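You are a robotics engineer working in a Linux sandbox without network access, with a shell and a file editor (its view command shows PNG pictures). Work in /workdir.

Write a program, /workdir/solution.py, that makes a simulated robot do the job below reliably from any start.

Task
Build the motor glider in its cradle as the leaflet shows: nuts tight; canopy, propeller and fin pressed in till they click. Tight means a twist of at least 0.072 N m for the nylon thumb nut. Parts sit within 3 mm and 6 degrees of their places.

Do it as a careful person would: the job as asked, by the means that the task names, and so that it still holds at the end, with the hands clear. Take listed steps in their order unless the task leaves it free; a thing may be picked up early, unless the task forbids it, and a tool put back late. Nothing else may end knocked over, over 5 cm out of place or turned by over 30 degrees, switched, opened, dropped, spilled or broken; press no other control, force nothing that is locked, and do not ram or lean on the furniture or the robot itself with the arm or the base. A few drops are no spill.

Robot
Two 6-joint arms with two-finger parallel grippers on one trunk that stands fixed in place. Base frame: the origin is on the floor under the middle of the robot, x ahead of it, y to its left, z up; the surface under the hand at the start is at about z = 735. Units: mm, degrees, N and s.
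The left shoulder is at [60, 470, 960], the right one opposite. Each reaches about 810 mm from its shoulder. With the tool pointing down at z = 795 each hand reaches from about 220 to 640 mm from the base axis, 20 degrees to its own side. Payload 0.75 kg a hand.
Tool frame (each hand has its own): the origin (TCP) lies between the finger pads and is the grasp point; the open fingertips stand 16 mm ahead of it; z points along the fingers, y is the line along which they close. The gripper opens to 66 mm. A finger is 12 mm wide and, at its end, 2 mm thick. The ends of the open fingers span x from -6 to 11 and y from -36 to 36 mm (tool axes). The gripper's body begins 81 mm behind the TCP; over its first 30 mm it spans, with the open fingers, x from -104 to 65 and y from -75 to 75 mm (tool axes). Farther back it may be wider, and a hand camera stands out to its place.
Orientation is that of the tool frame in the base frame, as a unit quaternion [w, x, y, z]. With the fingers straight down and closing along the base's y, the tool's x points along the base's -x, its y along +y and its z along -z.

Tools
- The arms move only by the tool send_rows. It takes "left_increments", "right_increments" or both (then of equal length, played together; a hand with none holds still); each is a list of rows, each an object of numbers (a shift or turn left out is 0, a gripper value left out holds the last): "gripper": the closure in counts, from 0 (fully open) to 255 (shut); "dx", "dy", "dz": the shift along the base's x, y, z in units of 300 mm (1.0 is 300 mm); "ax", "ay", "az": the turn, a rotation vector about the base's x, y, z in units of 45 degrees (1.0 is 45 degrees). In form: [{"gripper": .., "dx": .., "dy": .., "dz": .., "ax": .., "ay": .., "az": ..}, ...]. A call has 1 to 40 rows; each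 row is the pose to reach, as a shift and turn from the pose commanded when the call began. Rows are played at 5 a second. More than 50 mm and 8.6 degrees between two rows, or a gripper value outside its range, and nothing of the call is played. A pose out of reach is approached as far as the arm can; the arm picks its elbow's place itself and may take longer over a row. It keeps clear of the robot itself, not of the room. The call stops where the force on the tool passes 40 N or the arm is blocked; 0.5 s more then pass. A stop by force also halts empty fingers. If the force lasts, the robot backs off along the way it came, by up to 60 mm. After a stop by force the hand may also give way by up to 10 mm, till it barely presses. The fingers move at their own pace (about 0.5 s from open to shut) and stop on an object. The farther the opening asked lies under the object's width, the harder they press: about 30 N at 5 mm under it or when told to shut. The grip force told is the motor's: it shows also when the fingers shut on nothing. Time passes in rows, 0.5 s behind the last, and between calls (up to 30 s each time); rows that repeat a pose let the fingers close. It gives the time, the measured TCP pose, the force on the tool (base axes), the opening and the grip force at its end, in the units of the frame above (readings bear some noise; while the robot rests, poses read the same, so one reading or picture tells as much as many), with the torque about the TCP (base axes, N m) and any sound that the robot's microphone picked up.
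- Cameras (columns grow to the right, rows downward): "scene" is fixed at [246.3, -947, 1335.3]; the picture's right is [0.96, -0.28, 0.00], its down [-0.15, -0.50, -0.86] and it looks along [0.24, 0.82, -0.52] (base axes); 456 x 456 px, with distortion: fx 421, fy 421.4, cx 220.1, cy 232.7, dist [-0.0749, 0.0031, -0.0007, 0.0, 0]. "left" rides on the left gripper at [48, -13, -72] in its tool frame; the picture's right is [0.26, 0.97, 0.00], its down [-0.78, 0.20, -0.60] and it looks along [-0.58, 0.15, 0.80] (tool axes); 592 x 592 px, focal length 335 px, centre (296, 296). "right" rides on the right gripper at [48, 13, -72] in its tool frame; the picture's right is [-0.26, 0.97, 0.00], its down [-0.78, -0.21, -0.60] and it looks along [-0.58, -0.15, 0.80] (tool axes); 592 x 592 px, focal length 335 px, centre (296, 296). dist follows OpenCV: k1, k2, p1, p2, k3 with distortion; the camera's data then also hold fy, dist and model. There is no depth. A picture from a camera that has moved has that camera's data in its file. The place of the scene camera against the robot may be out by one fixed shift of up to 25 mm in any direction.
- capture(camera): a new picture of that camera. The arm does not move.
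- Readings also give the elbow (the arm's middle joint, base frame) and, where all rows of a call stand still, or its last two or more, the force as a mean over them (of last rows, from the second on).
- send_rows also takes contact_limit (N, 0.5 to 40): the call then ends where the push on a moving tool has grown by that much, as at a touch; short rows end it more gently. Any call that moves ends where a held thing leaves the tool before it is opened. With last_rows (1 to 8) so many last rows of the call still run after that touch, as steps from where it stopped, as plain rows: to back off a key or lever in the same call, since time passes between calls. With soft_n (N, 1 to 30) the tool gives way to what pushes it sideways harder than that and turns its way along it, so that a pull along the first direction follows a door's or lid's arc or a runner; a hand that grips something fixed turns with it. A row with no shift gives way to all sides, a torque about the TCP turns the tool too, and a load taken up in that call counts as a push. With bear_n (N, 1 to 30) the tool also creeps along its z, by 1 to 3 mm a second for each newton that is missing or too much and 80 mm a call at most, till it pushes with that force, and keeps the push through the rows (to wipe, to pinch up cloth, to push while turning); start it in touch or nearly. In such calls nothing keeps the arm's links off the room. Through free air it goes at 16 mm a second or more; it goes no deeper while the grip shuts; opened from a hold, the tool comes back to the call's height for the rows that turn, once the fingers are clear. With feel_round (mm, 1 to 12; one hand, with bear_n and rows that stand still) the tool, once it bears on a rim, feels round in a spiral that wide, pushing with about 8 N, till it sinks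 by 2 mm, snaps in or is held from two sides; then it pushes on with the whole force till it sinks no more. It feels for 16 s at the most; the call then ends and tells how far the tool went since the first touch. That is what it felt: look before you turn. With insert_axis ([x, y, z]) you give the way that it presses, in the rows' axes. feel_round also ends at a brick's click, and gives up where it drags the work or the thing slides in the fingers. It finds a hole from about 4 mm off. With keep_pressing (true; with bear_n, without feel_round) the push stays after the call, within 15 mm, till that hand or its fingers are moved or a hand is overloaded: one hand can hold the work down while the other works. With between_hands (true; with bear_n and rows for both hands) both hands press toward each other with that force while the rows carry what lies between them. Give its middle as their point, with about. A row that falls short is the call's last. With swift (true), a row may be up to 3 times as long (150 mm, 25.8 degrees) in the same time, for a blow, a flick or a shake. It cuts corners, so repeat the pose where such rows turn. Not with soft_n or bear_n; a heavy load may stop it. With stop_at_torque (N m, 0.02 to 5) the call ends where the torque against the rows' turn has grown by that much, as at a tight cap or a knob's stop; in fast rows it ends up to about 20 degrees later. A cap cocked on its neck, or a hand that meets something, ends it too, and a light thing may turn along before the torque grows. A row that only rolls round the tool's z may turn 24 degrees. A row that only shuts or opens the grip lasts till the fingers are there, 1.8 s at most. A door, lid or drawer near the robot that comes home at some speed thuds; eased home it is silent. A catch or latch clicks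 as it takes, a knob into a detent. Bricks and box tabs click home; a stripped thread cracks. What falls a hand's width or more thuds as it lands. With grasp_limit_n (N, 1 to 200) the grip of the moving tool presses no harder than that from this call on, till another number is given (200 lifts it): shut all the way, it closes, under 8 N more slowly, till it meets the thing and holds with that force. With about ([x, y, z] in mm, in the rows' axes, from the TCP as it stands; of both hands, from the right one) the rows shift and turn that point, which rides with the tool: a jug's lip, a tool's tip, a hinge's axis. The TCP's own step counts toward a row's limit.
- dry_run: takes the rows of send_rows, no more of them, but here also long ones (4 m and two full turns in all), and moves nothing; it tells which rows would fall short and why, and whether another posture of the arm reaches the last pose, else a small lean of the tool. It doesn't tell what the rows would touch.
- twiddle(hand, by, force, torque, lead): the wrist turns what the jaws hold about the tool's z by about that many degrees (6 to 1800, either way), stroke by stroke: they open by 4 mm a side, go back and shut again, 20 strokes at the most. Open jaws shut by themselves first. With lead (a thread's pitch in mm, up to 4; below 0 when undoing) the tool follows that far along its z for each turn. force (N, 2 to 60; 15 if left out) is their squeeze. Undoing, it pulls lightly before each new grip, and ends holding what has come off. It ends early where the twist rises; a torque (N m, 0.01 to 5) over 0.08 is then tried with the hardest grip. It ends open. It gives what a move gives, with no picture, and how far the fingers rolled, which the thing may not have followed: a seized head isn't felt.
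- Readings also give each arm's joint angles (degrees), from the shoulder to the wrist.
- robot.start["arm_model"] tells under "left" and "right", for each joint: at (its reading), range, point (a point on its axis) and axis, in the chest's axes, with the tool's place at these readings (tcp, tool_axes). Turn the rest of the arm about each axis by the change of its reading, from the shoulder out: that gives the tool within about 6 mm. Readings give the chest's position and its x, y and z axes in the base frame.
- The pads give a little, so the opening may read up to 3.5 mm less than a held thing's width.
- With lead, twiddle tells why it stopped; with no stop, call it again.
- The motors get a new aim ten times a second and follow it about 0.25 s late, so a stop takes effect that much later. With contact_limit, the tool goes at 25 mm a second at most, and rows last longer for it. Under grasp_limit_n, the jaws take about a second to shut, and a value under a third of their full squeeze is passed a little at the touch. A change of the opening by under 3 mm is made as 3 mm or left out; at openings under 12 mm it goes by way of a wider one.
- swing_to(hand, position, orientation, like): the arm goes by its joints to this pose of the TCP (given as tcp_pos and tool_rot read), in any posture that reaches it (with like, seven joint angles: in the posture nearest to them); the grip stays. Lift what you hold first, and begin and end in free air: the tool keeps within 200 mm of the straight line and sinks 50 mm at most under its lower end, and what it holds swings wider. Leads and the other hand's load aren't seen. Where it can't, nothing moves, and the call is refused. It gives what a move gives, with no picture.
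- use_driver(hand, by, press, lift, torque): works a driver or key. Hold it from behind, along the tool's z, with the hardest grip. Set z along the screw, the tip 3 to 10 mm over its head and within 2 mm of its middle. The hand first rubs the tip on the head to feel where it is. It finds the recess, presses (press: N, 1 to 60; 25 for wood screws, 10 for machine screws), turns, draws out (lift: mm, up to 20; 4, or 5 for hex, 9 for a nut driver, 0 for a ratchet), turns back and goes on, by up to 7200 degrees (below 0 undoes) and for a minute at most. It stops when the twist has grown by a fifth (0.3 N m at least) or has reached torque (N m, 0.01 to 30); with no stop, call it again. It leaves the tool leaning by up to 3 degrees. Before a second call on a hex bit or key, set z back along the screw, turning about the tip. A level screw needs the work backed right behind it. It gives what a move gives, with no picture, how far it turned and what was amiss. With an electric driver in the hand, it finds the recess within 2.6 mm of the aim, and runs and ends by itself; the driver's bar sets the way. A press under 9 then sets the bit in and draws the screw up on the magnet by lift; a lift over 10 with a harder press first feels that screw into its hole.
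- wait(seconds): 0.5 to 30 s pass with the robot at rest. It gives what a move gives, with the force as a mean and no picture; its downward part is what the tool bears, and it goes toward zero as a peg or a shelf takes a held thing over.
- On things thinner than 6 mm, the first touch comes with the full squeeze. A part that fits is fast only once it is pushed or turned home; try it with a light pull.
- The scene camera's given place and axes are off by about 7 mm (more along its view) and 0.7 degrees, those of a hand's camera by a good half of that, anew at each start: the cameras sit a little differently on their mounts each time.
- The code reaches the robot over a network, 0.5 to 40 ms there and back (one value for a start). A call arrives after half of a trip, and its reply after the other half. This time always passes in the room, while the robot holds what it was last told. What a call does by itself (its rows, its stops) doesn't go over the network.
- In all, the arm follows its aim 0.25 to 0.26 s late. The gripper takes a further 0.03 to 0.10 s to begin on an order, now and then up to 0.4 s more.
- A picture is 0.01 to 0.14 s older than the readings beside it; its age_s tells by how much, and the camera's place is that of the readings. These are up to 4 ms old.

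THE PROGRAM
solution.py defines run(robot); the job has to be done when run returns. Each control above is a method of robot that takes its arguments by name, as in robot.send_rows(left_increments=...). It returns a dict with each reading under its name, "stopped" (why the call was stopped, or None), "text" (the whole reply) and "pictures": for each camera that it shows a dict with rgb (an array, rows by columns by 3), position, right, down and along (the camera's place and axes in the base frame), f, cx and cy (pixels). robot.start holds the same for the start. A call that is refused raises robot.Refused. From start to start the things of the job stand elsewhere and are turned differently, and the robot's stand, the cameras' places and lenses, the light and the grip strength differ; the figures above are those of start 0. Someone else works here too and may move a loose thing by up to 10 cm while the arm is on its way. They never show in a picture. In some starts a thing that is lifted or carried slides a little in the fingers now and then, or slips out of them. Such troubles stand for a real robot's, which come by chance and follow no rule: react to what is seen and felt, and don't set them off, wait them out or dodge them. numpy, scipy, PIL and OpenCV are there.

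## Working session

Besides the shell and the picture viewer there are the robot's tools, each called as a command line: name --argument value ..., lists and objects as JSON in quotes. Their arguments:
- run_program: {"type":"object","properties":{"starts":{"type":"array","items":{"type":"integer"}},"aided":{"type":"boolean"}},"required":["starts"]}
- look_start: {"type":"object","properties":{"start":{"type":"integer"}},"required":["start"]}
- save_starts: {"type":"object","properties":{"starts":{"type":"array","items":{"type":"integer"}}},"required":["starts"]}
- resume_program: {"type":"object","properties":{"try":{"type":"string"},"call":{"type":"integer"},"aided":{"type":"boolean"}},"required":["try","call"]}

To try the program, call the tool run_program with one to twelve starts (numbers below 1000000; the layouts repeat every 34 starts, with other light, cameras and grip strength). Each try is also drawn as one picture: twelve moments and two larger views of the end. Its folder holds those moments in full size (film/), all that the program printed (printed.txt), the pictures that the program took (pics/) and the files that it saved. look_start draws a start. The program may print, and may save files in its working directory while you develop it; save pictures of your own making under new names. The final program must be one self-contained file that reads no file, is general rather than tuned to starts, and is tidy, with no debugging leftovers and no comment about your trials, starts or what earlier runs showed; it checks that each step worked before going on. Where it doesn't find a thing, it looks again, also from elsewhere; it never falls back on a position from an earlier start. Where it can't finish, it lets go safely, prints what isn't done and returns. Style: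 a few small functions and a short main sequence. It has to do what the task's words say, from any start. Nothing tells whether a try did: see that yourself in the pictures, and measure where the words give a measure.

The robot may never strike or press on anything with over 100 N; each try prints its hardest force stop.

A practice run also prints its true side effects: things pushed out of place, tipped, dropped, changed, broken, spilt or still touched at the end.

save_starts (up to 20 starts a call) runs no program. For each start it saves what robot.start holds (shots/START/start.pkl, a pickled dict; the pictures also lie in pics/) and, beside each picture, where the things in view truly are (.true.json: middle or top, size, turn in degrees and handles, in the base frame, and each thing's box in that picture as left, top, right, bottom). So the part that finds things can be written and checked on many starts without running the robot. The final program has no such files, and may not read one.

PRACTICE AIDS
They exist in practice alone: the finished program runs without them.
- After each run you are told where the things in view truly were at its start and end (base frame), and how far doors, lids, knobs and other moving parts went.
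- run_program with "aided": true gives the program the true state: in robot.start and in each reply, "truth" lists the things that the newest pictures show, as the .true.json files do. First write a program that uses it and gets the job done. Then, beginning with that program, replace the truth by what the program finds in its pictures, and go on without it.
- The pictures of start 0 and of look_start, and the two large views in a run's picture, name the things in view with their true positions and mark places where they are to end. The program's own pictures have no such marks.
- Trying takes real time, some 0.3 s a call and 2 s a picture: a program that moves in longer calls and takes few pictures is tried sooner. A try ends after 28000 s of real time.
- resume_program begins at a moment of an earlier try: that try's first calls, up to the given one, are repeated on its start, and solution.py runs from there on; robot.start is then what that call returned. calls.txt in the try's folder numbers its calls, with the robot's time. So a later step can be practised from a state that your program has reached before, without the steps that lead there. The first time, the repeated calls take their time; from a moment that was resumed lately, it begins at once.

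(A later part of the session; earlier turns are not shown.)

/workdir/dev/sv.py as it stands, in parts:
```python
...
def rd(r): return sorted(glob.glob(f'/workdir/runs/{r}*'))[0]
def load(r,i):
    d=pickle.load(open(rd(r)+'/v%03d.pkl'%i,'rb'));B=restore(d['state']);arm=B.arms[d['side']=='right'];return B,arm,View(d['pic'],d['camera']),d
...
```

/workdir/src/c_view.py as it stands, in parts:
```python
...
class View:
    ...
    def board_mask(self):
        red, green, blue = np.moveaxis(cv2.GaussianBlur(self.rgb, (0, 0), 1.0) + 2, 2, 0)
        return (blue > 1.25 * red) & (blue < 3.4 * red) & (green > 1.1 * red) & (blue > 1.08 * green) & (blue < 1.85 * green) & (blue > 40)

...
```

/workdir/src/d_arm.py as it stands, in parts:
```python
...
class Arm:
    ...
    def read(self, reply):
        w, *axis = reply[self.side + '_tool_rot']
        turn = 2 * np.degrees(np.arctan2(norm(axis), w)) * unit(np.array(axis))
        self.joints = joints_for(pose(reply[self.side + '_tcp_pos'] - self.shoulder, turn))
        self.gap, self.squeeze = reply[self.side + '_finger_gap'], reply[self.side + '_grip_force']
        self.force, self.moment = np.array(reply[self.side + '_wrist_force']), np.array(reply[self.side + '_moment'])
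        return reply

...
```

run_program --starts '[137,140,141,145,146,149,151,154,155,156,165,166]' --aided true

```text
start 137: the program ran to its end; ended at 85 s after 48 calls; force stops 0; side effects: none; picture: runs/045_start137/film.png
truly, at the start (base frame, mm): slim battery middle [521.0, 176.0, 757.0], turned 65.0 degrees; glider receiver middle [714.0, 311.0, 745.0], turned 149.0 degrees; tail servo middle [319.0, -157.0, 760.0], turned 113.0 degrees; tail servo middle [471.0, -497.0, 760.0], turned 147.0 degrees; glider wing middle [390.0, -70.0, 769.0], turned 0.0 degrees; glider tailplane middle [525.0, -354.0, 759.0], turned -90.0 degrees; glider canopy middle [615.0, 215.0, 759.0], turned -90.0 degrees; glider fin middle [605.0, -458.0, 789.0], turned -90.0 degrees; glider propeller middle [507.0, 311.0, 768.0], turned -180.0 degrees; glider fuselage middle [520.0, -74.0, 815.0], turned -90.0 degrees; blue project board middle [505.0, -70.0, 771.0], turned -90.0 degrees; carbon arm middle [249.0, 634.0, 952.0], turned 3.0 degrees
truly, at the end (base frame, mm): slim battery middle [445.0, 180.0, 757.0], turned 66.0 degrees; glider receiver middle [714.0, 311.0, 745.0], turned 149.0 degrees; tail servo middle [249.0, -157.0, 760.0], turned 114.0 degrees; tail servo middle [409.0, -494.0, 760.0], turned 148.0 degrees; glider wing middle [317.0, -69.0, 769.0], turned 1.0 degrees; glider tailplane middle [459.0, -350.0, 759.0], turned -89.0 degrees; glider canopy middle [537.0, 220.0, 759.0], turned -89.0 degrees; nylon thumb nut middle [483.0, -230.0, 753.0], turned -131.0 degrees; glider fin middle [533.0, -452.0, 789.0], turned -89.0 degrees; glider propeller middle [423.0, 313.0, 768.0], turned -179.0 degrees; glider fuselage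 middle [445.0, -71.0, 815.0], turned -89.0 degrees; blue project board middle [429.0, -67.0, 771.0], turned -89.0 degrees
cpu 8 real 183 sim 84

start 140: the program ran to its end; ended at 86 s after 47 calls; force stops 0; side effects: none; picture: runs/045_start140/film.png
truly, at the start (base frame, mm): slim battery middle [452.0, 332.0, 757.0], turned -142.0 degrees; glider receiver middle [658.0, 428.0, 757.0], turned -88.0 degrees; tail servo middle [454.0, -312.0, 760.0], turned -64.0 degrees; tail servo middle [533.0, -208.0, 760.0], turned -56.0 degrees; glider wing middle [440.0, -20.0, 769.0], turned 0.0 degrees; glider tailplane middle [575.0, -304.0, 759.0], turned -90.0 degrees; glider canopy middle [625.0, 221.0, 759.0], turned -19.0 degrees; nylon thumb nut middle [764.0, 352.0, 741.0], turned 150.0 degrees; nylon thumb nut middle [623.0, -81.0, 753.0], turned 174.0 degrees; glider fin middle [655.0, -408.0, 789.0], turned -90.0 degrees; glider propeller middle [557.0, 361.0, 768.0], turned -180.0 degrees; glider fuselage middle [570.0, -24.0, 815.0], turned -90.0 degrees; blue project board middle [555.0, -20.0, 771.0], turned -90.0 degrees
truly, at the end (base frame, mm): slim battery middle [298.0, 329.0, 757.0], turned -139.0 degrees; glider receiver middle [500.0, 434.0, 757.0], turned -85.0 degrees; tail servo middle [329.0, -314.0, 760.0], turned -61.0 degrees; tail servo middle [403.0, -207.0, 760.0], turned -53.0 degrees; glider wing middle [301.0, -23.0, 769.0], turned 3.0 degrees; glider tailplane middle [449.0, -301.0, 759.0], turned -87.0 degrees; glider canopy middle [475.0, 226.0, 759.0], turned -16.0 degrees; nylon thumb nut middle [764.0, 352.0, 741.0], turned 150.0 degrees; nylon thumb nut middle [487.0, -76.0, 753.0],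 turned 177.0 degrees; glider fin middle [527.0, -401.0, 789.0], turned -87.0 degrees; glider propeller middle [400.0, 362.0, 768.0], turned -177.0 degrees; carbon arm middle [299.0, 684.0, 952.0], turned 3.0 degrees; drone prop middle [163.0, 718.0, 953.0], turned 8.0 degrees; glider fuselage middle [431.0, -22.0, 815.0], turned -87.0 degrees; racing drone middle [508.0, 781.0, 963.0], turned -2.0 degrees; blue project board middle [415.0, -18.0, 771.0], turned -87.0 degrees
cpu 8 real 175 sim 86

start 141: the program ran to its end; ended at 94 s after 49 calls; force stops 0; side effects: none; picture: runs/045_start141/film.png
truly, at the start (base frame, mm): slim battery middle [544.0, 440.0, 753.0], turned 118.0 degrees; glider receiver middle [746.0, 358.0, 757.0], turned -102.0 degrees; tail servo middle [530.0, -357.0, 760.0], turned -171.0 degrees; tail servo middle [425.0, -465.0, 760.0], turned 89.0 degrees; glider wing middle [440.0, -20.0, 769.0], turned 0.0 degrees; glider tailplane middle [575.0, -304.0, 759.0], turned -90.0 degrees; glider canopy middle [606.0, 279.0, 759.0], turned 92.0 degrees; nylon thumb nut middle [625.0, -150.0, 753.0], turned 38.0 degrees; glider fin middle [655.0, -408.0, 789.0], turned -90.0 degrees; glider propeller middle [557.0, 361.0, 768.0], turned -180.0 degrees; glider fuselage middle [570.0, -24.0, 815.0], turned -90.0 degrees; blue project board middle [555.0, -20.0, 771.0], turned -90.0 degrees
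truly, at the end (base frame, mm): slim battery middle [496.0, 469.0, 743.0], turned 36.0 degrees; glider receiver middle [600.0, 365.0, 757.0], turned -101.0 degrees; tail servo middle [409.0, -355.0, 760.0], turned -169.0 degrees; tail servo middle [309.0, -466.0, 760.0], turned 91.0 degrees; glider wing middle [306.0, -21.0, 769.0], turned 2.0 degrees; glider tailplane middle [451.0, -301.0, 759.0], turned -88.0 degrees; glider canopy middle [462.0, 283.0, 759.0], turned 94.0 degrees; nylon thumb nut middle [467.0, 179.0, 753.0], turned 90.0 degrees; nylon thumb nut middle [495.0, -145.0, 753.0], turned 40.0 degrees; glider fin middle [528.0, -402.0, 789.0], turned -88.0 degrees; glider propeller middle [409.0, 362.0, 768.0], turned -178.0 degrees; glider fuselage middle [434.0, -21.0, 815.0], turned -88.0 degrees; blue project board middle [420.0, -18.0, 771.0], turned -88.0 degrees
cpu 8 real 222 sim 94

start 145: the program ran to its end; ended at 90 s after 50 calls; force stops 0; side effects: none; picture: runs/045_start145/film.png
truly, at the start (base frame, mm): slim battery middle [597.0, 455.0, 743.0], turned -17.0 degrees; glider receiver middle [696.0, 355.0, 757.0], turned -113.0 degrees; tail servo middle [462.0, -399.0, 760.0], turned 143.0 degrees; tail servo middle [490.0, -442.0, 760.0], turned -14.0 degrees; glider wing middle [440.0, -20.0, 769.0], turned 0.0 degrees; glider tailplane middle [575.0, -304.0, 759.0], turned -90.0 degrees; glider canopy middle [593.0, 262.0, 759.0], turned -83.0 degrees; nylon thumb nut middle [664.0, 77.0, 753.0], turned -147.0 degrees; glider fin middle [655.0, -408.0, 789.0], turned -90.0 degrees; glider propeller middle [557.0, 361.0, 768.0], turned -180.0 degrees; glider fuselage middle [570.0, -24.0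, 815.0], turned -90.0 degrees
truly, at the end (base frame, mm): slim battery middle [597.0, 455.0, 743.0], turned -16.0 degrees; glider receiver middle [565.0, 363.0, 757.0], turned -111.0 degrees; glider wing middle [320.0, -20.0, 769.0], turned 2.0 degrees; glider tailplane middle [465.0, -300.0, 759.0], turned -88.0 degrees; glider canopy middle [464.0, 266.0, 759.0], turned -81.0 degrees; nylon thumb nut middle [541.0, 84.0, 753.0], turned -145.0 degrees; nylon thumb nut middle [513.0, -58.0, 753.0], turned -77.0 degrees; glider fin middle [542.0, -401.0, 789.0], turned -88.0 degrees; glider propeller middle [424.0, 363.0, 768.0], turned -178.0 degrees; glider fuselage middle [450.0, -20.0, 815.0], turned -88.0 degrees; blue project board middle [434.0, -17.0, 771.0], turned -88.0 degrees
cpu 8 real 225 sim 90

start 146: the program ran to its end; ended at 92 s after 50 calls; force stops 0; side effects: none; picture: runs/045_start146/film.png
truly, at the start (base frame, mm): slim battery middle [567.0, 444.0, 752.0], turned -47.0 degrees; glider receiver middle [741.0, 389.0, 757.0], turned 52.0 degrees; tail servo middle [476.0, -374.0, 760.0], turned -159.0 degrees; tail servo middle [420.0, -430.0, 760.0], turned -71.0 degrees; glider wing middle [440.0, -20.0, 769.0], turned 0.0 degrees; glider tailplane middle [575.0, -304.0, 759.0], turned -90.0 degrees; glider canopy middle [632.0, 199.0, 759.0], turned 115.0 degrees; nylon thumb nut middle [650.0, -78.0, 753.0], turned -159.0 degrees; glider fin middle [655.0, -408.0, 789.0], turned -90.0 degrees; glider propeller middle [557.0, 361.0, 768.0], turned -180.0 degrees; glider fuselage middle [570.0, -24.0, 815.0], turned -90.0 degrees; blue project board middle [555.0, -20.0, 771.0], turned -90.0 degrees
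truly, at the end (base frame, mm): slim battery middle [511.0, 469.0, 743.0], turned -122.0 degrees; glider receiver middle [595.0, 396.0, 757.0], turned 55.0 degrees; tail servo middle [359.0, -375.0, 760.0], turned -157.0 degrees; tail servo middle [304.0, -433.0, 760.0], turned -68.0 degrees; glider wing middle [308.0, -23.0, 769.0], turned 2.0 degrees; glider tailplane middle [454.0, -302.0, 759.0], turned -88.0 degrees; glider canopy middle [493.0, 203.0, 759.0], turned 117.0 degrees; nylon thumb nut middle [521.0, -73.0, 753.0], turned -157.0 degrees; nylon thumb nut middle [482.0, 17.0, 753.0], turned 59.0 degrees; glider fin middle [537.0, -403.0, 789.0], turned -88.0 degrees; glider propeller middle [410.0, 361.0, 768.0], turned -178.0 degrees; glider fuselage middle [438.0, -22.0, 815.0], turned -88.0 degrees; blue project board middle [422.0, -19.0, 771.0], turned -88.0 degrees; drone prop middle [163.0, 718.0, 953.0], turned 8.0 degrees
cpu 8 real 187 sim 92

start 149: the program ran to its end; ended at 95 s after 50 calls; force stops 0; side effects: none; picture: runs/045_start149/film.png
truly, at the start (base frame, mm): slim battery middle [530.0, 205.0, 757.0], turned -87.0 degrees; glider receiver middle [638.0, 345.0, 757.0], turned -145.0 degrees; tail servo middle [470.0, -449.0, 760.0], turned 24.0 degrees; tail servo middle [396.0, -353.0, 760.0], turned -161.0 degrees; glider wing middle [440.0, -20.0, 769.0], turned 0.0 degrees; glider tailplane middle [575.0, -304.0, 759.0], turned -90.0 degrees; nylon thumb nut middle [715.0, 372.0, 753.0], turned -146.0 degrees; nylon thumb nut middle [730.0, -481.0, 741.0], turned -105.0 degrees; glider fin middle [655.0, -408.0, 789.0], turned -90.0 degrees; glider propeller middle [557.0, 361.0,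 768.0], turned -180.0 degrees; carbon arm middle [299.0, 684.0, 952.0], turned 3.0 degrees; racing drone middle [508.0, 781.0, 963.0], turned -2.0 degrees; drone prop middle [696.0, 709.0, 953.0], turned -7.0 degrees; glider fuselage middle [570.0, -24.0, 815.0], turned -90.0 degrees; blue project board middle [555.0, -20.0, 771.0], turned -90.0 degrees
truly, at the end (base frame, mm): slim battery middle [387.0, 204.0, 757.0], turned -86.0 degrees; glider receiver middle [490.0, 348.0, 757.0], turned -143.0 degrees; tail servo middle [349.0, -451.0, 760.0], turned 26.0 degrees; tail servo middle [272.0, -358.0, 760.0], turned -159.0 degrees; glider wing middle [304.0, -24.0, 769.0], turned 2.0 degrees; glider tailplane middle [448.0, -303.0, 759.0], turned -88.0 degrees; glider canopy middle [477.0, 188.0, 759.0], turned 109.0 degrees; nylon thumb nut middle [567.0, 377.0, 753.0], turned -144.0 degrees; nylon thumb nut middle [730.0, -481.0, 741.0], turned -105.0 degrees; glider fin middle [531.0, -404.0, 789.0], turned -88.0 degrees; glider propeller middle [407.0, 360.0, 768.0], turned -178.0 degrees; glider fuselage middle [434.0, -23.0, 815.0], turned -88.0 degrees; blue project board middle [418.0, -20.0, 771.0], turned -88.0 degrees
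cpu 8 real 236 sim 95

start 151: the program ran to its end; ended at 97 s after 50 calls; force stops 0; side effects: none; picture: runs/045_start151/film.png
truly, at the start (base frame, mm): slim battery middle [442.0, 362.0, 757.0], turned -124.0 degrees; glider receiver middle [594.0, 455.0, 742.0], turned 23.0 degrees; tail servo middle [414.0, -291.0, 760.0], turned 151.0 degrees; tail servo middle [531.0, -429.0, 760.0], turned 132.0 degrees; glider wing middle [440.0, -20.0, 769.0], turned 0.0 degrees; glider tailplane middle [575.0, -304.0, 759.0], turned -90.0 degrees; glider canopy middle [617.0, 275.0, 759.0], turned -75.0 degrees; glider fin middle [655.0, -408.0, 789.0], turned -90.0 degrees; glider propeller middle [557.0, 361.0, 768.0], turned -180.0 degrees; glider fuselage middle [570.0, -24.0, 815.0], turned -90.0 degrees; blue project board middle [555.0, -20.0, 771.0], turned -90.0 degrees; carbon arm middle [299.0, 684.0, 952.0], turned 3.0 degrees
truly, at the end (base frame, mm): slim battery middle [308.0, 361.0, 757.0], turned -124.0 degrees; glider receiver middle [594.0, 455.0, 742.0], turned 23.0 degrees; tail servo middle [287.0, -293.0, 760.0], turned 152.0 degrees; tail servo middle [406.0, -429.0, 760.0], turned 133.0 degrees; glider wing middle [309.0, -22.0, 769.0], turned 1.0 degrees; glider tailplane middle [448.0, -304.0, 759.0], turned -89.0 degrees; glider canopy middle [483.0, 276.0, 759.0], turned -74.0 degrees; nylon thumb nut middle [500.0, 88.0, 753.0], turned 17.0 degrees; nylon thumb nut middle [486.0, -146.0, 753.0], turned -3.0 degrees; glider fin middle [528.0, -407.0, 789.0], turned -89.0 degrees; glider propeller middle [420.0, 360.0, 768.0], turned -179.0 degrees; carbon arm middle [299.0, 684.0, 952.0], turned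 3.0 degrees; glider fuselage middle [441.0, -24.0, 816.0], turned -89.0 degrees; blue project board middle [423.0, -20.0, 771.0], turned -89.0 degrees; drone prop middle [163.0, 718.0, 953.0], turned 8.0 degrees
cpu 8 real 198 sim 97

start 154: the program ran to its end; ended at 94 s after 51 calls; force stops 0; side effects: none; picture: runs/045_start154/film.png
truly, at the start (base frame, mm): slim battery middle [403.0, 231.0, 757.0], turned -133.0 degrees; glider receiver middle [646.0, 320.0, 757.0], turned 161.0 degrees; tail servo middle [480.0, -250.0, 760.0], turned 34.0 degrees; tail servo middle [374.0, -555.0, 742.0], turned -16.0 degrees; glider wing middle [390.0, -70.0, 769.0], turned 0.0 degrees; glider tailplane middle [525.0, -354.0, 759.0], turned -90.0 degrees; glider canopy middle [556.0, 218.0, 759.0], turned 42.0 degrees; nylon thumb nut middle [631.0, 391.0, 742.0], turned -176.0 degrees; nylon thumb nut middle [598.0, 113.0, 753.0], turned 122.0 degrees; glider fin middle [605.0, -458.0, 789.0], turned -90.0 degrees; glider propeller middle [507.0, 311.0, 768.0], turned -180.0 degrees; glider fuselage middle [520.0, -74.0, 815.0], turned -90.0 degrees; blue project board middle [505.0, -70.0, 771.0], turned -90.0 degrees
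truly, at the end (base frame, mm): slim battery middle [334.0, 231.0, 757.0], turned -133.0 degrees; glider receiver middle [575.0, 323.0, 757.0], turned 161.0 degrees; tail servo middle [416.0, -249.0, 760.0], turned 35.0 degrees; tail servo middle [374.0, -555.0, 742.0], turned -16.0 degrees; glider wing middle [322.0, -70.0, 769.0], turned 1.0 degrees; glider tailplane middle [462.0, -353.0, 759.0], turned -89.0 degrees; glider canopy middle [486.0, 220.0, 759.0], turned 42.0 degrees; nylon thumb nut middle [631.0, 391.0, 742.0], turned -177.0 degrees; nylon thumb nut middle [530.0, 115.0, 753.0], turned 122.0 degrees; glider fin middle [534.0, -455.0, 789.0], turned -89.0 degrees; glider propeller middle [431.0, 311.0, 768.0], turned -179.0 degrees; glider fuselage middle [450.0, -73.0, 815.0], turned -89.0 degrees; blue project board middle [434.0, -70.0, 771.0], turned -89.0 degrees
cpu 8 real 221 sim 94

start 155: the program ran to its end; ended at 97 s after 50 calls; force stops 0; side effects: none; picture: runs/045_start155/film.png
truly, at the start (base frame, mm): slim battery middle [444.0, 276.0, 757.0], turned -84.0 degrees; tail servo middle [455.0, -369.0, 760.0], turned -135.0 degrees; tail servo middle [450.0, -277.0, 760.0], turned 89.0 degrees; glider wing middle [440.0, -20.0, 769.0], turned 0.0 degrees; glider tailplane middle [575.0, -304.0, 759.0], turned -90.0 degrees; glider canopy middle [739.0, 421.0, 753.0], turned -45.0 degrees; nylon thumb nut middle [740.0, -420.0, 753.0], turned 44.0 degrees; glider fin middle [655.0, -408.0, 789.0], turned -90.0 degrees; glider propeller middle [557.0, 361.0, 768.0], turned -180.0 degrees; carbon arm middle [299.0, 684.0, 952.0], turned 3.0 degrees; racing drone middle [508.0, 781.0, 963.0],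 turned -2.0 degrees; glider fuselage middle [570.0, -24.0, 815.0], turned -90.0 degrees; blue project board middle [555.0, -20.0, 771.0], turned -90.0 degrees; drone prop middle [696.0, 709.0, 953.0], turned -7.0 degrees
truly, at the end (base frame, mm): slim battery middle [300.0, 272.0, 757.0], turned -82.0 degrees; glider receiver middle [474.0, 290.0, 757.0], turned -80.0 degrees; tail servo middle [341.0, -372.0, 760.0], turned -132.0 degrees; tail servo middle [331.0, -281.0, 760.0], turned 92.0 degrees; glider wing middle [308.0, -24.0, 769.0], turned 3.0 degrees; glider tailplane middle [456.0, -303.0, 759.0], turned -87.0 degrees; glider canopy middle [634.0, 427.0, 753.0], turned -43.0 degrees; nylon thumb nut middle [480.0, 253.0, 753.0], turned 112.0 degrees; nylon thumb nut middle [627.0, -410.0, 753.0], turned 47.0 degrees; glider fin middle [534.0, -403.0, 789.0], turned -88.0 degrees; glider propeller middle [407.0, 360.0, 768.0], turned -178.0 degrees; glider fuselage middle [438.0, -22.0, 815.0], turned -88.0 degrees; blue project board middle [422.0, -20.0, 771.0], turned -88.0 degrees
cpu 8 real 223 sim 96

start 156: the program ran to its end; ended at 38 s after 30 calls; force stops 0; side effects: none; picture: runs/045_start156/film.png
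truly, at the start (base frame, mm): slim battery middle [444.0, 194.0, 757.0], turned -66.0 degrees; glider receiver middle [674.0, 330.0, 742.0], turned 93.0 degrees; tail servo middle [423.0, -212.0, 760.0], turned -149.0 degrees; tail servo middle [453.0, -532.0, 748.0], turned 101.0 degrees; glider wing middle [340.0, -70.0, 769.0], turned 0.0 degrees; glider tailplane middle [475.0, -354.0, 759.0], turned -90.0 degrees; glider canopy middle [542.0, 21.0, 759.0], turned 105.0 degrees; nylon thumb nut middle [532.0, 232.0, 753.0], turned -156.0 degrees; glider fin middle [555.0, -458.0, 789.0], turned -90.0 degrees; glider propeller middle [457.0, 311.0, 768.0], turned -180.0 degrees; glider fuselage middle [470.0, -74.0, 815.0], turned -90.0 degrees; blue project board middle [455.0, -70.0, 771.0], turned -90.0 degrees
truly, at the end (base frame, mm): slim battery middle [444.0, 194.0, 757.0], turned -66.0 degrees; glider receiver middle [674.0, 330.0, 742.0], turned 93.0 degrees; tail servo middle [453.0, -532.0, 748.0], turned 101.0 degrees; glider wing middle [340.0, -70.0, 769.0], turned 0.0 degrees; glider tailplane middle [475.0, -354.0, 759.0], turned -90.0 degrees; glider canopy middle [542.0, 21.0, 759.0], turned 105.0 degrees; nylon thumb nut middle [532.0, 232.0, 753.0], turned -156.0 degrees; nylon thumb nut middle [545.0, -538.0, 742.0], turned 180.0 degrees; glider fin middle [555.0, -458.0, 789.0], turned -90.0 degrees; glider propeller middle [457.0, 311.0, 768.0], turned -180.0 degrees; carbon arm middle [199.0, 634.0, 952.0], turned 3.0 degrees; glider fuselage middle [470.0, -74.0, 815.0], turned -90.0 degrees; racing drone middle [408.0, 731.0, 963.0], turned -2.0 degrees; blue project board middle [455.0, -70.0, 771.0], turned -90.0 degrees
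cpu 5 real 97 sim 38

start 165: the program ran to its end; ended at 93 s after 50 calls; force stops 0; side effects: none; picture: runs/045_start165/film.png
truly, at the start (base frame, mm): slim battery middle [485.0, 222.0, 757.0], turned -170.0 degrees; glider receiver middle [575.0, 91.0, 757.0], turned -135.0 degrees; tail servo middle [454.0, -166.0, 760.0], turned 76.0 degrees; tail servo middle [383.0, -374.0, 760.0], turned 142.0 degrees; glider wing middle [390.0, -70.0, 769.0], turned 0.0 degrees; glider tailplane middle [525.0, -354.0, 759.0], turned -90.0 degrees; glider canopy middle [546.0, 394.0, 753.0], turned -150.0 degrees; nylon thumb nut middle [652.0, 341.0, 753.0], turned -37.0 degrees; glider fin middle [605.0, -458.0, 789.0], turned -90.0 degrees; glider propeller middle [507.0, 311.0, 768.0], turned -180.0 degrees; glider fuselage middle [520.0, -74.0, 815.0], turned -90.0 degrees; blue project board middle [505.0, -70.0, 771.0], turned -90.0 degrees
truly, at the end (base frame, mm): slim battery middle [406.0, 224.0, 757.0], turned -170.0 degrees; glider receiver middle [498.0, 94.0, 757.0], turned -134.0 degrees; tail servo middle [381.0, -165.0, 760.0], turned 77.0 degrees; tail servo middle [314.0, -374.0, 760.0], turned 144.0 degrees; glider wing middle [314.0, -70.0, 769.0], turned 1.0 degrees; glider tailplane middle [454.0, -352.0, 759.0], turned -89.0 degrees; glider canopy middle [516.0, 397.0, 753.0], turned -167.0 degrees; nylon thumb nut middle [572.0, 345.0, 753.0], turned -36.0 degrees; glider fin middle [527.0, -455.0, 789.0], turned -89.0 degrees; glider propeller middle [421.0, 311.0, 768.0], turned -179.0 degrees; glider fuselage middle [442.0, -72.0, 815.0], turned -89.0 degrees; blue project board middle [426.0, -69.0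, 771.0], turned -89.0 degrees; carbon arm middle [249.0, 634.0, 952.0], turned 3.0 degrees; glider leaflet middle [960.0, -65.0, 868.0], turned -100.0 degrees
cpu 8 real 224 sim 93

start 166: the program ran to its end; ended at 89 s after 48 calls; force stops 0; side effects: none; picture: runs/045_start166/film.png
truly, at the start (base frame, mm): slim battery middle [386.0, 250.0, 757.0], turned -109.0 degrees; glider receiver middle [586.0, 457.0, 746.0], turned -83.0 degrees; tail servo middle [412.0, -409.0, 760.0], turned -139.0 degrees; tail servo middle [458.0, -88.0, 760.0], turned -142.0 degrees; glider wing middle [390.0, -20.0, 769.0], turned 0.0 degrees; glider tailplane middle [525.0, -304.0, 759.0], turned -90.0 degrees; glider canopy middle [543.0, 276.0, 759.0], turned -27.0 degrees; nylon thumb nut middle [677.0, 391.0, 753.0], turned 83.0 degrees; nylon thumb nut middle [583.0, -71.0, 753.0], turned 44.0 degrees; glider fin middle [605.0, -408.0, 789.0], turned -90.0 degrees; glider propeller middle [507.0, 361.0, 768.0], turned -180.0 degrees; glider fuselage middle [520.0, -24.0, 815.0], turned -90.0 degrees; blue project board middle [505.0, -20.0, 771.0], turned -90.0 degrees
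truly, at the end (base frame, mm): slim battery middle [298.0, 251.0, 757.0], turned -108.0 degrees; glider receiver middle [586.0, 457.0, 746.0], turned -83.0 degrees; tail servo middle [339.0, -407.0, 760.0], turned -138.0 degrees; tail servo middle [377.0, -85.0, 760.0], turned -140.0 degrees; glider wing middle [306.0, -19.0, 769.0], turned 1.0 degrees; glider tailplane middle [448.0, -300.0, 759.0], turned -89.0 degrees; glider canopy middle [454.0, 280.0, 759.0], turned -26.0 degrees; nylon thumb nut middle [587.0, 397.0, 753.0], turned 84.0 degrees; nylon thumb nut middle [501.0, -66.0, 753.0], turned 45.0 degrees; glider fin middle [522.0, -402.0, 789.0], turned -89.0 degrees; glider propeller middle [413.0, 363.0, 768.0], turned -179.0 degrees; glider fuselage middle [435.0, -20.0, 815.0], turned -89.0 degrees; blue project board middle [419.0, -17.0, 771.0], turned -89.0 degrees; racing drone middle [458.0, 781.0, 963.0], turned -2.0 degrees; drone prop middle [646.0, 709.0, 953.0], turned -7.0 degrees; drone prop middle [113.0, 718.0, 953.0], turned 8.0 degrees
cpu 8 real 237 sim 89
```

```bash
cd /workdir/dev; cat > cls.py <<'E'
from sv import *
def views(run):
    L=open(rd(run)+'/log.txt').read();return [int(m) for m in re.findall(r' v(\d+) survey',L)]
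def classes(v):
    logs=np.log(v.rgb+8);r,g,b=np.moveaxis(logs-np.median(logs[v.board_mask()],0),2,0);a,b=r-g,b-g
    return dict(yellow=(b<-.9)&(a<.7),orange=(a>.72)&(b<-.35),blue=(b>.2),dark=(g<-.75)&(a<.7)&(b>-.45),red=(a>.9)&(b>-.4),white=(a>.2)&(a<.6)&(b>-.45)&(g>-.5))
COL=dict(white=(255,255,255),dark=(90,90,90),red=(0,0,255),yellow=(0,255,255),orange=(0,140,255),blue=(255,80,0))
if __name__=='__main__':
    ims=[]
    for a in sys.argv[1:]:
        r,i=a.split(':');B,arm,v,d=load(r,views(r)[int(i)]);C=classes(v);o=np.zeros((592,592,3),'u1')
        for k,c in COL.items(): o[C[k]]=c
        ims.append(np.vstack([cv2.resize(np.clip(v.rgb[...,::-1],0,255).astype('u1'),(370,370),interpolation=cv2.INTER_AREA),cv2.resize(o,(370,370),interpolation=cv2.INTER_AREA)]))
    cv2.imwrite('/workdir/pics/m.png',np.vstack([np.hstack(ims[i:i+4]) for i in range(0,len(ims),4)]))
E
python cls.py 045_start137:0 045_start137:1 045_start141:1 045_start154:0 045_start155:1 045_start156:1 045_start165:1 045_start166:1
```

```text
(no output)
```

View /workdir/pics/m.png

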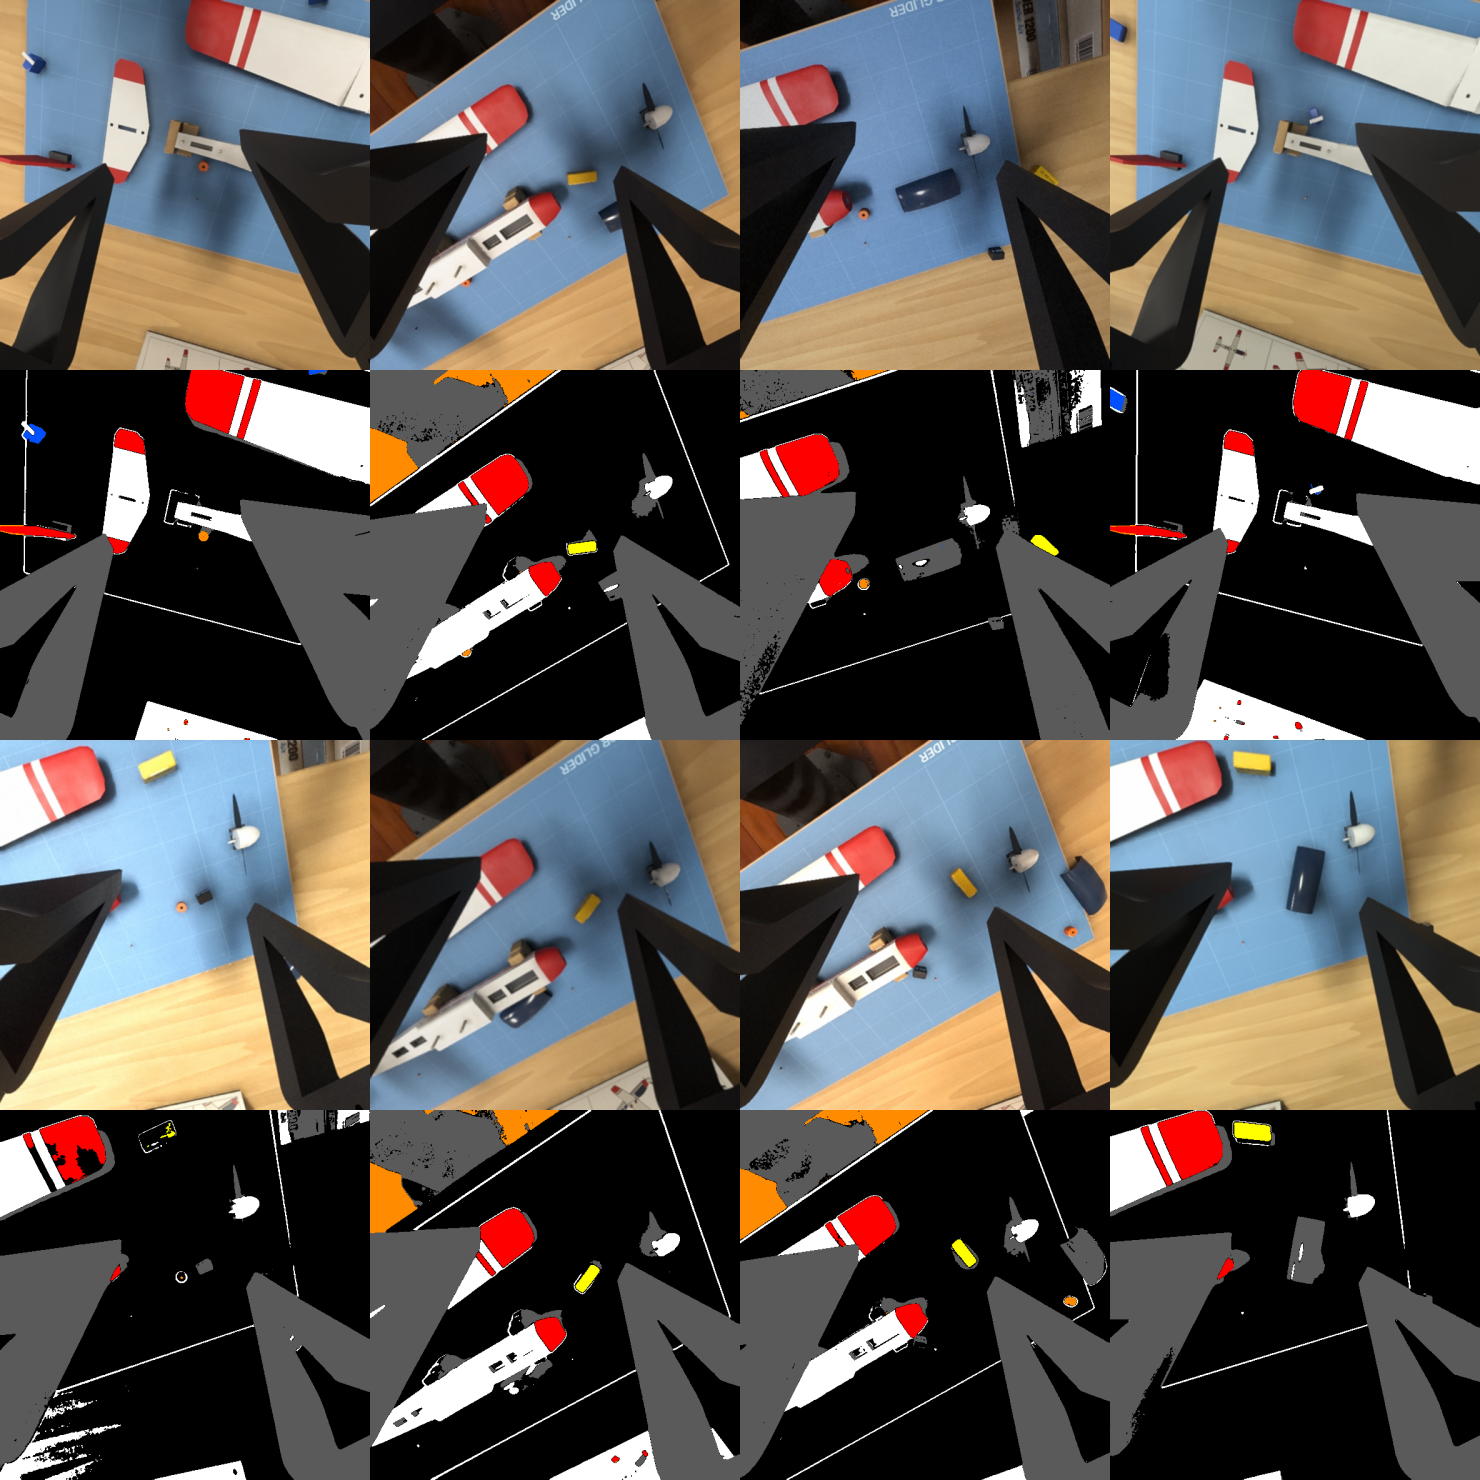

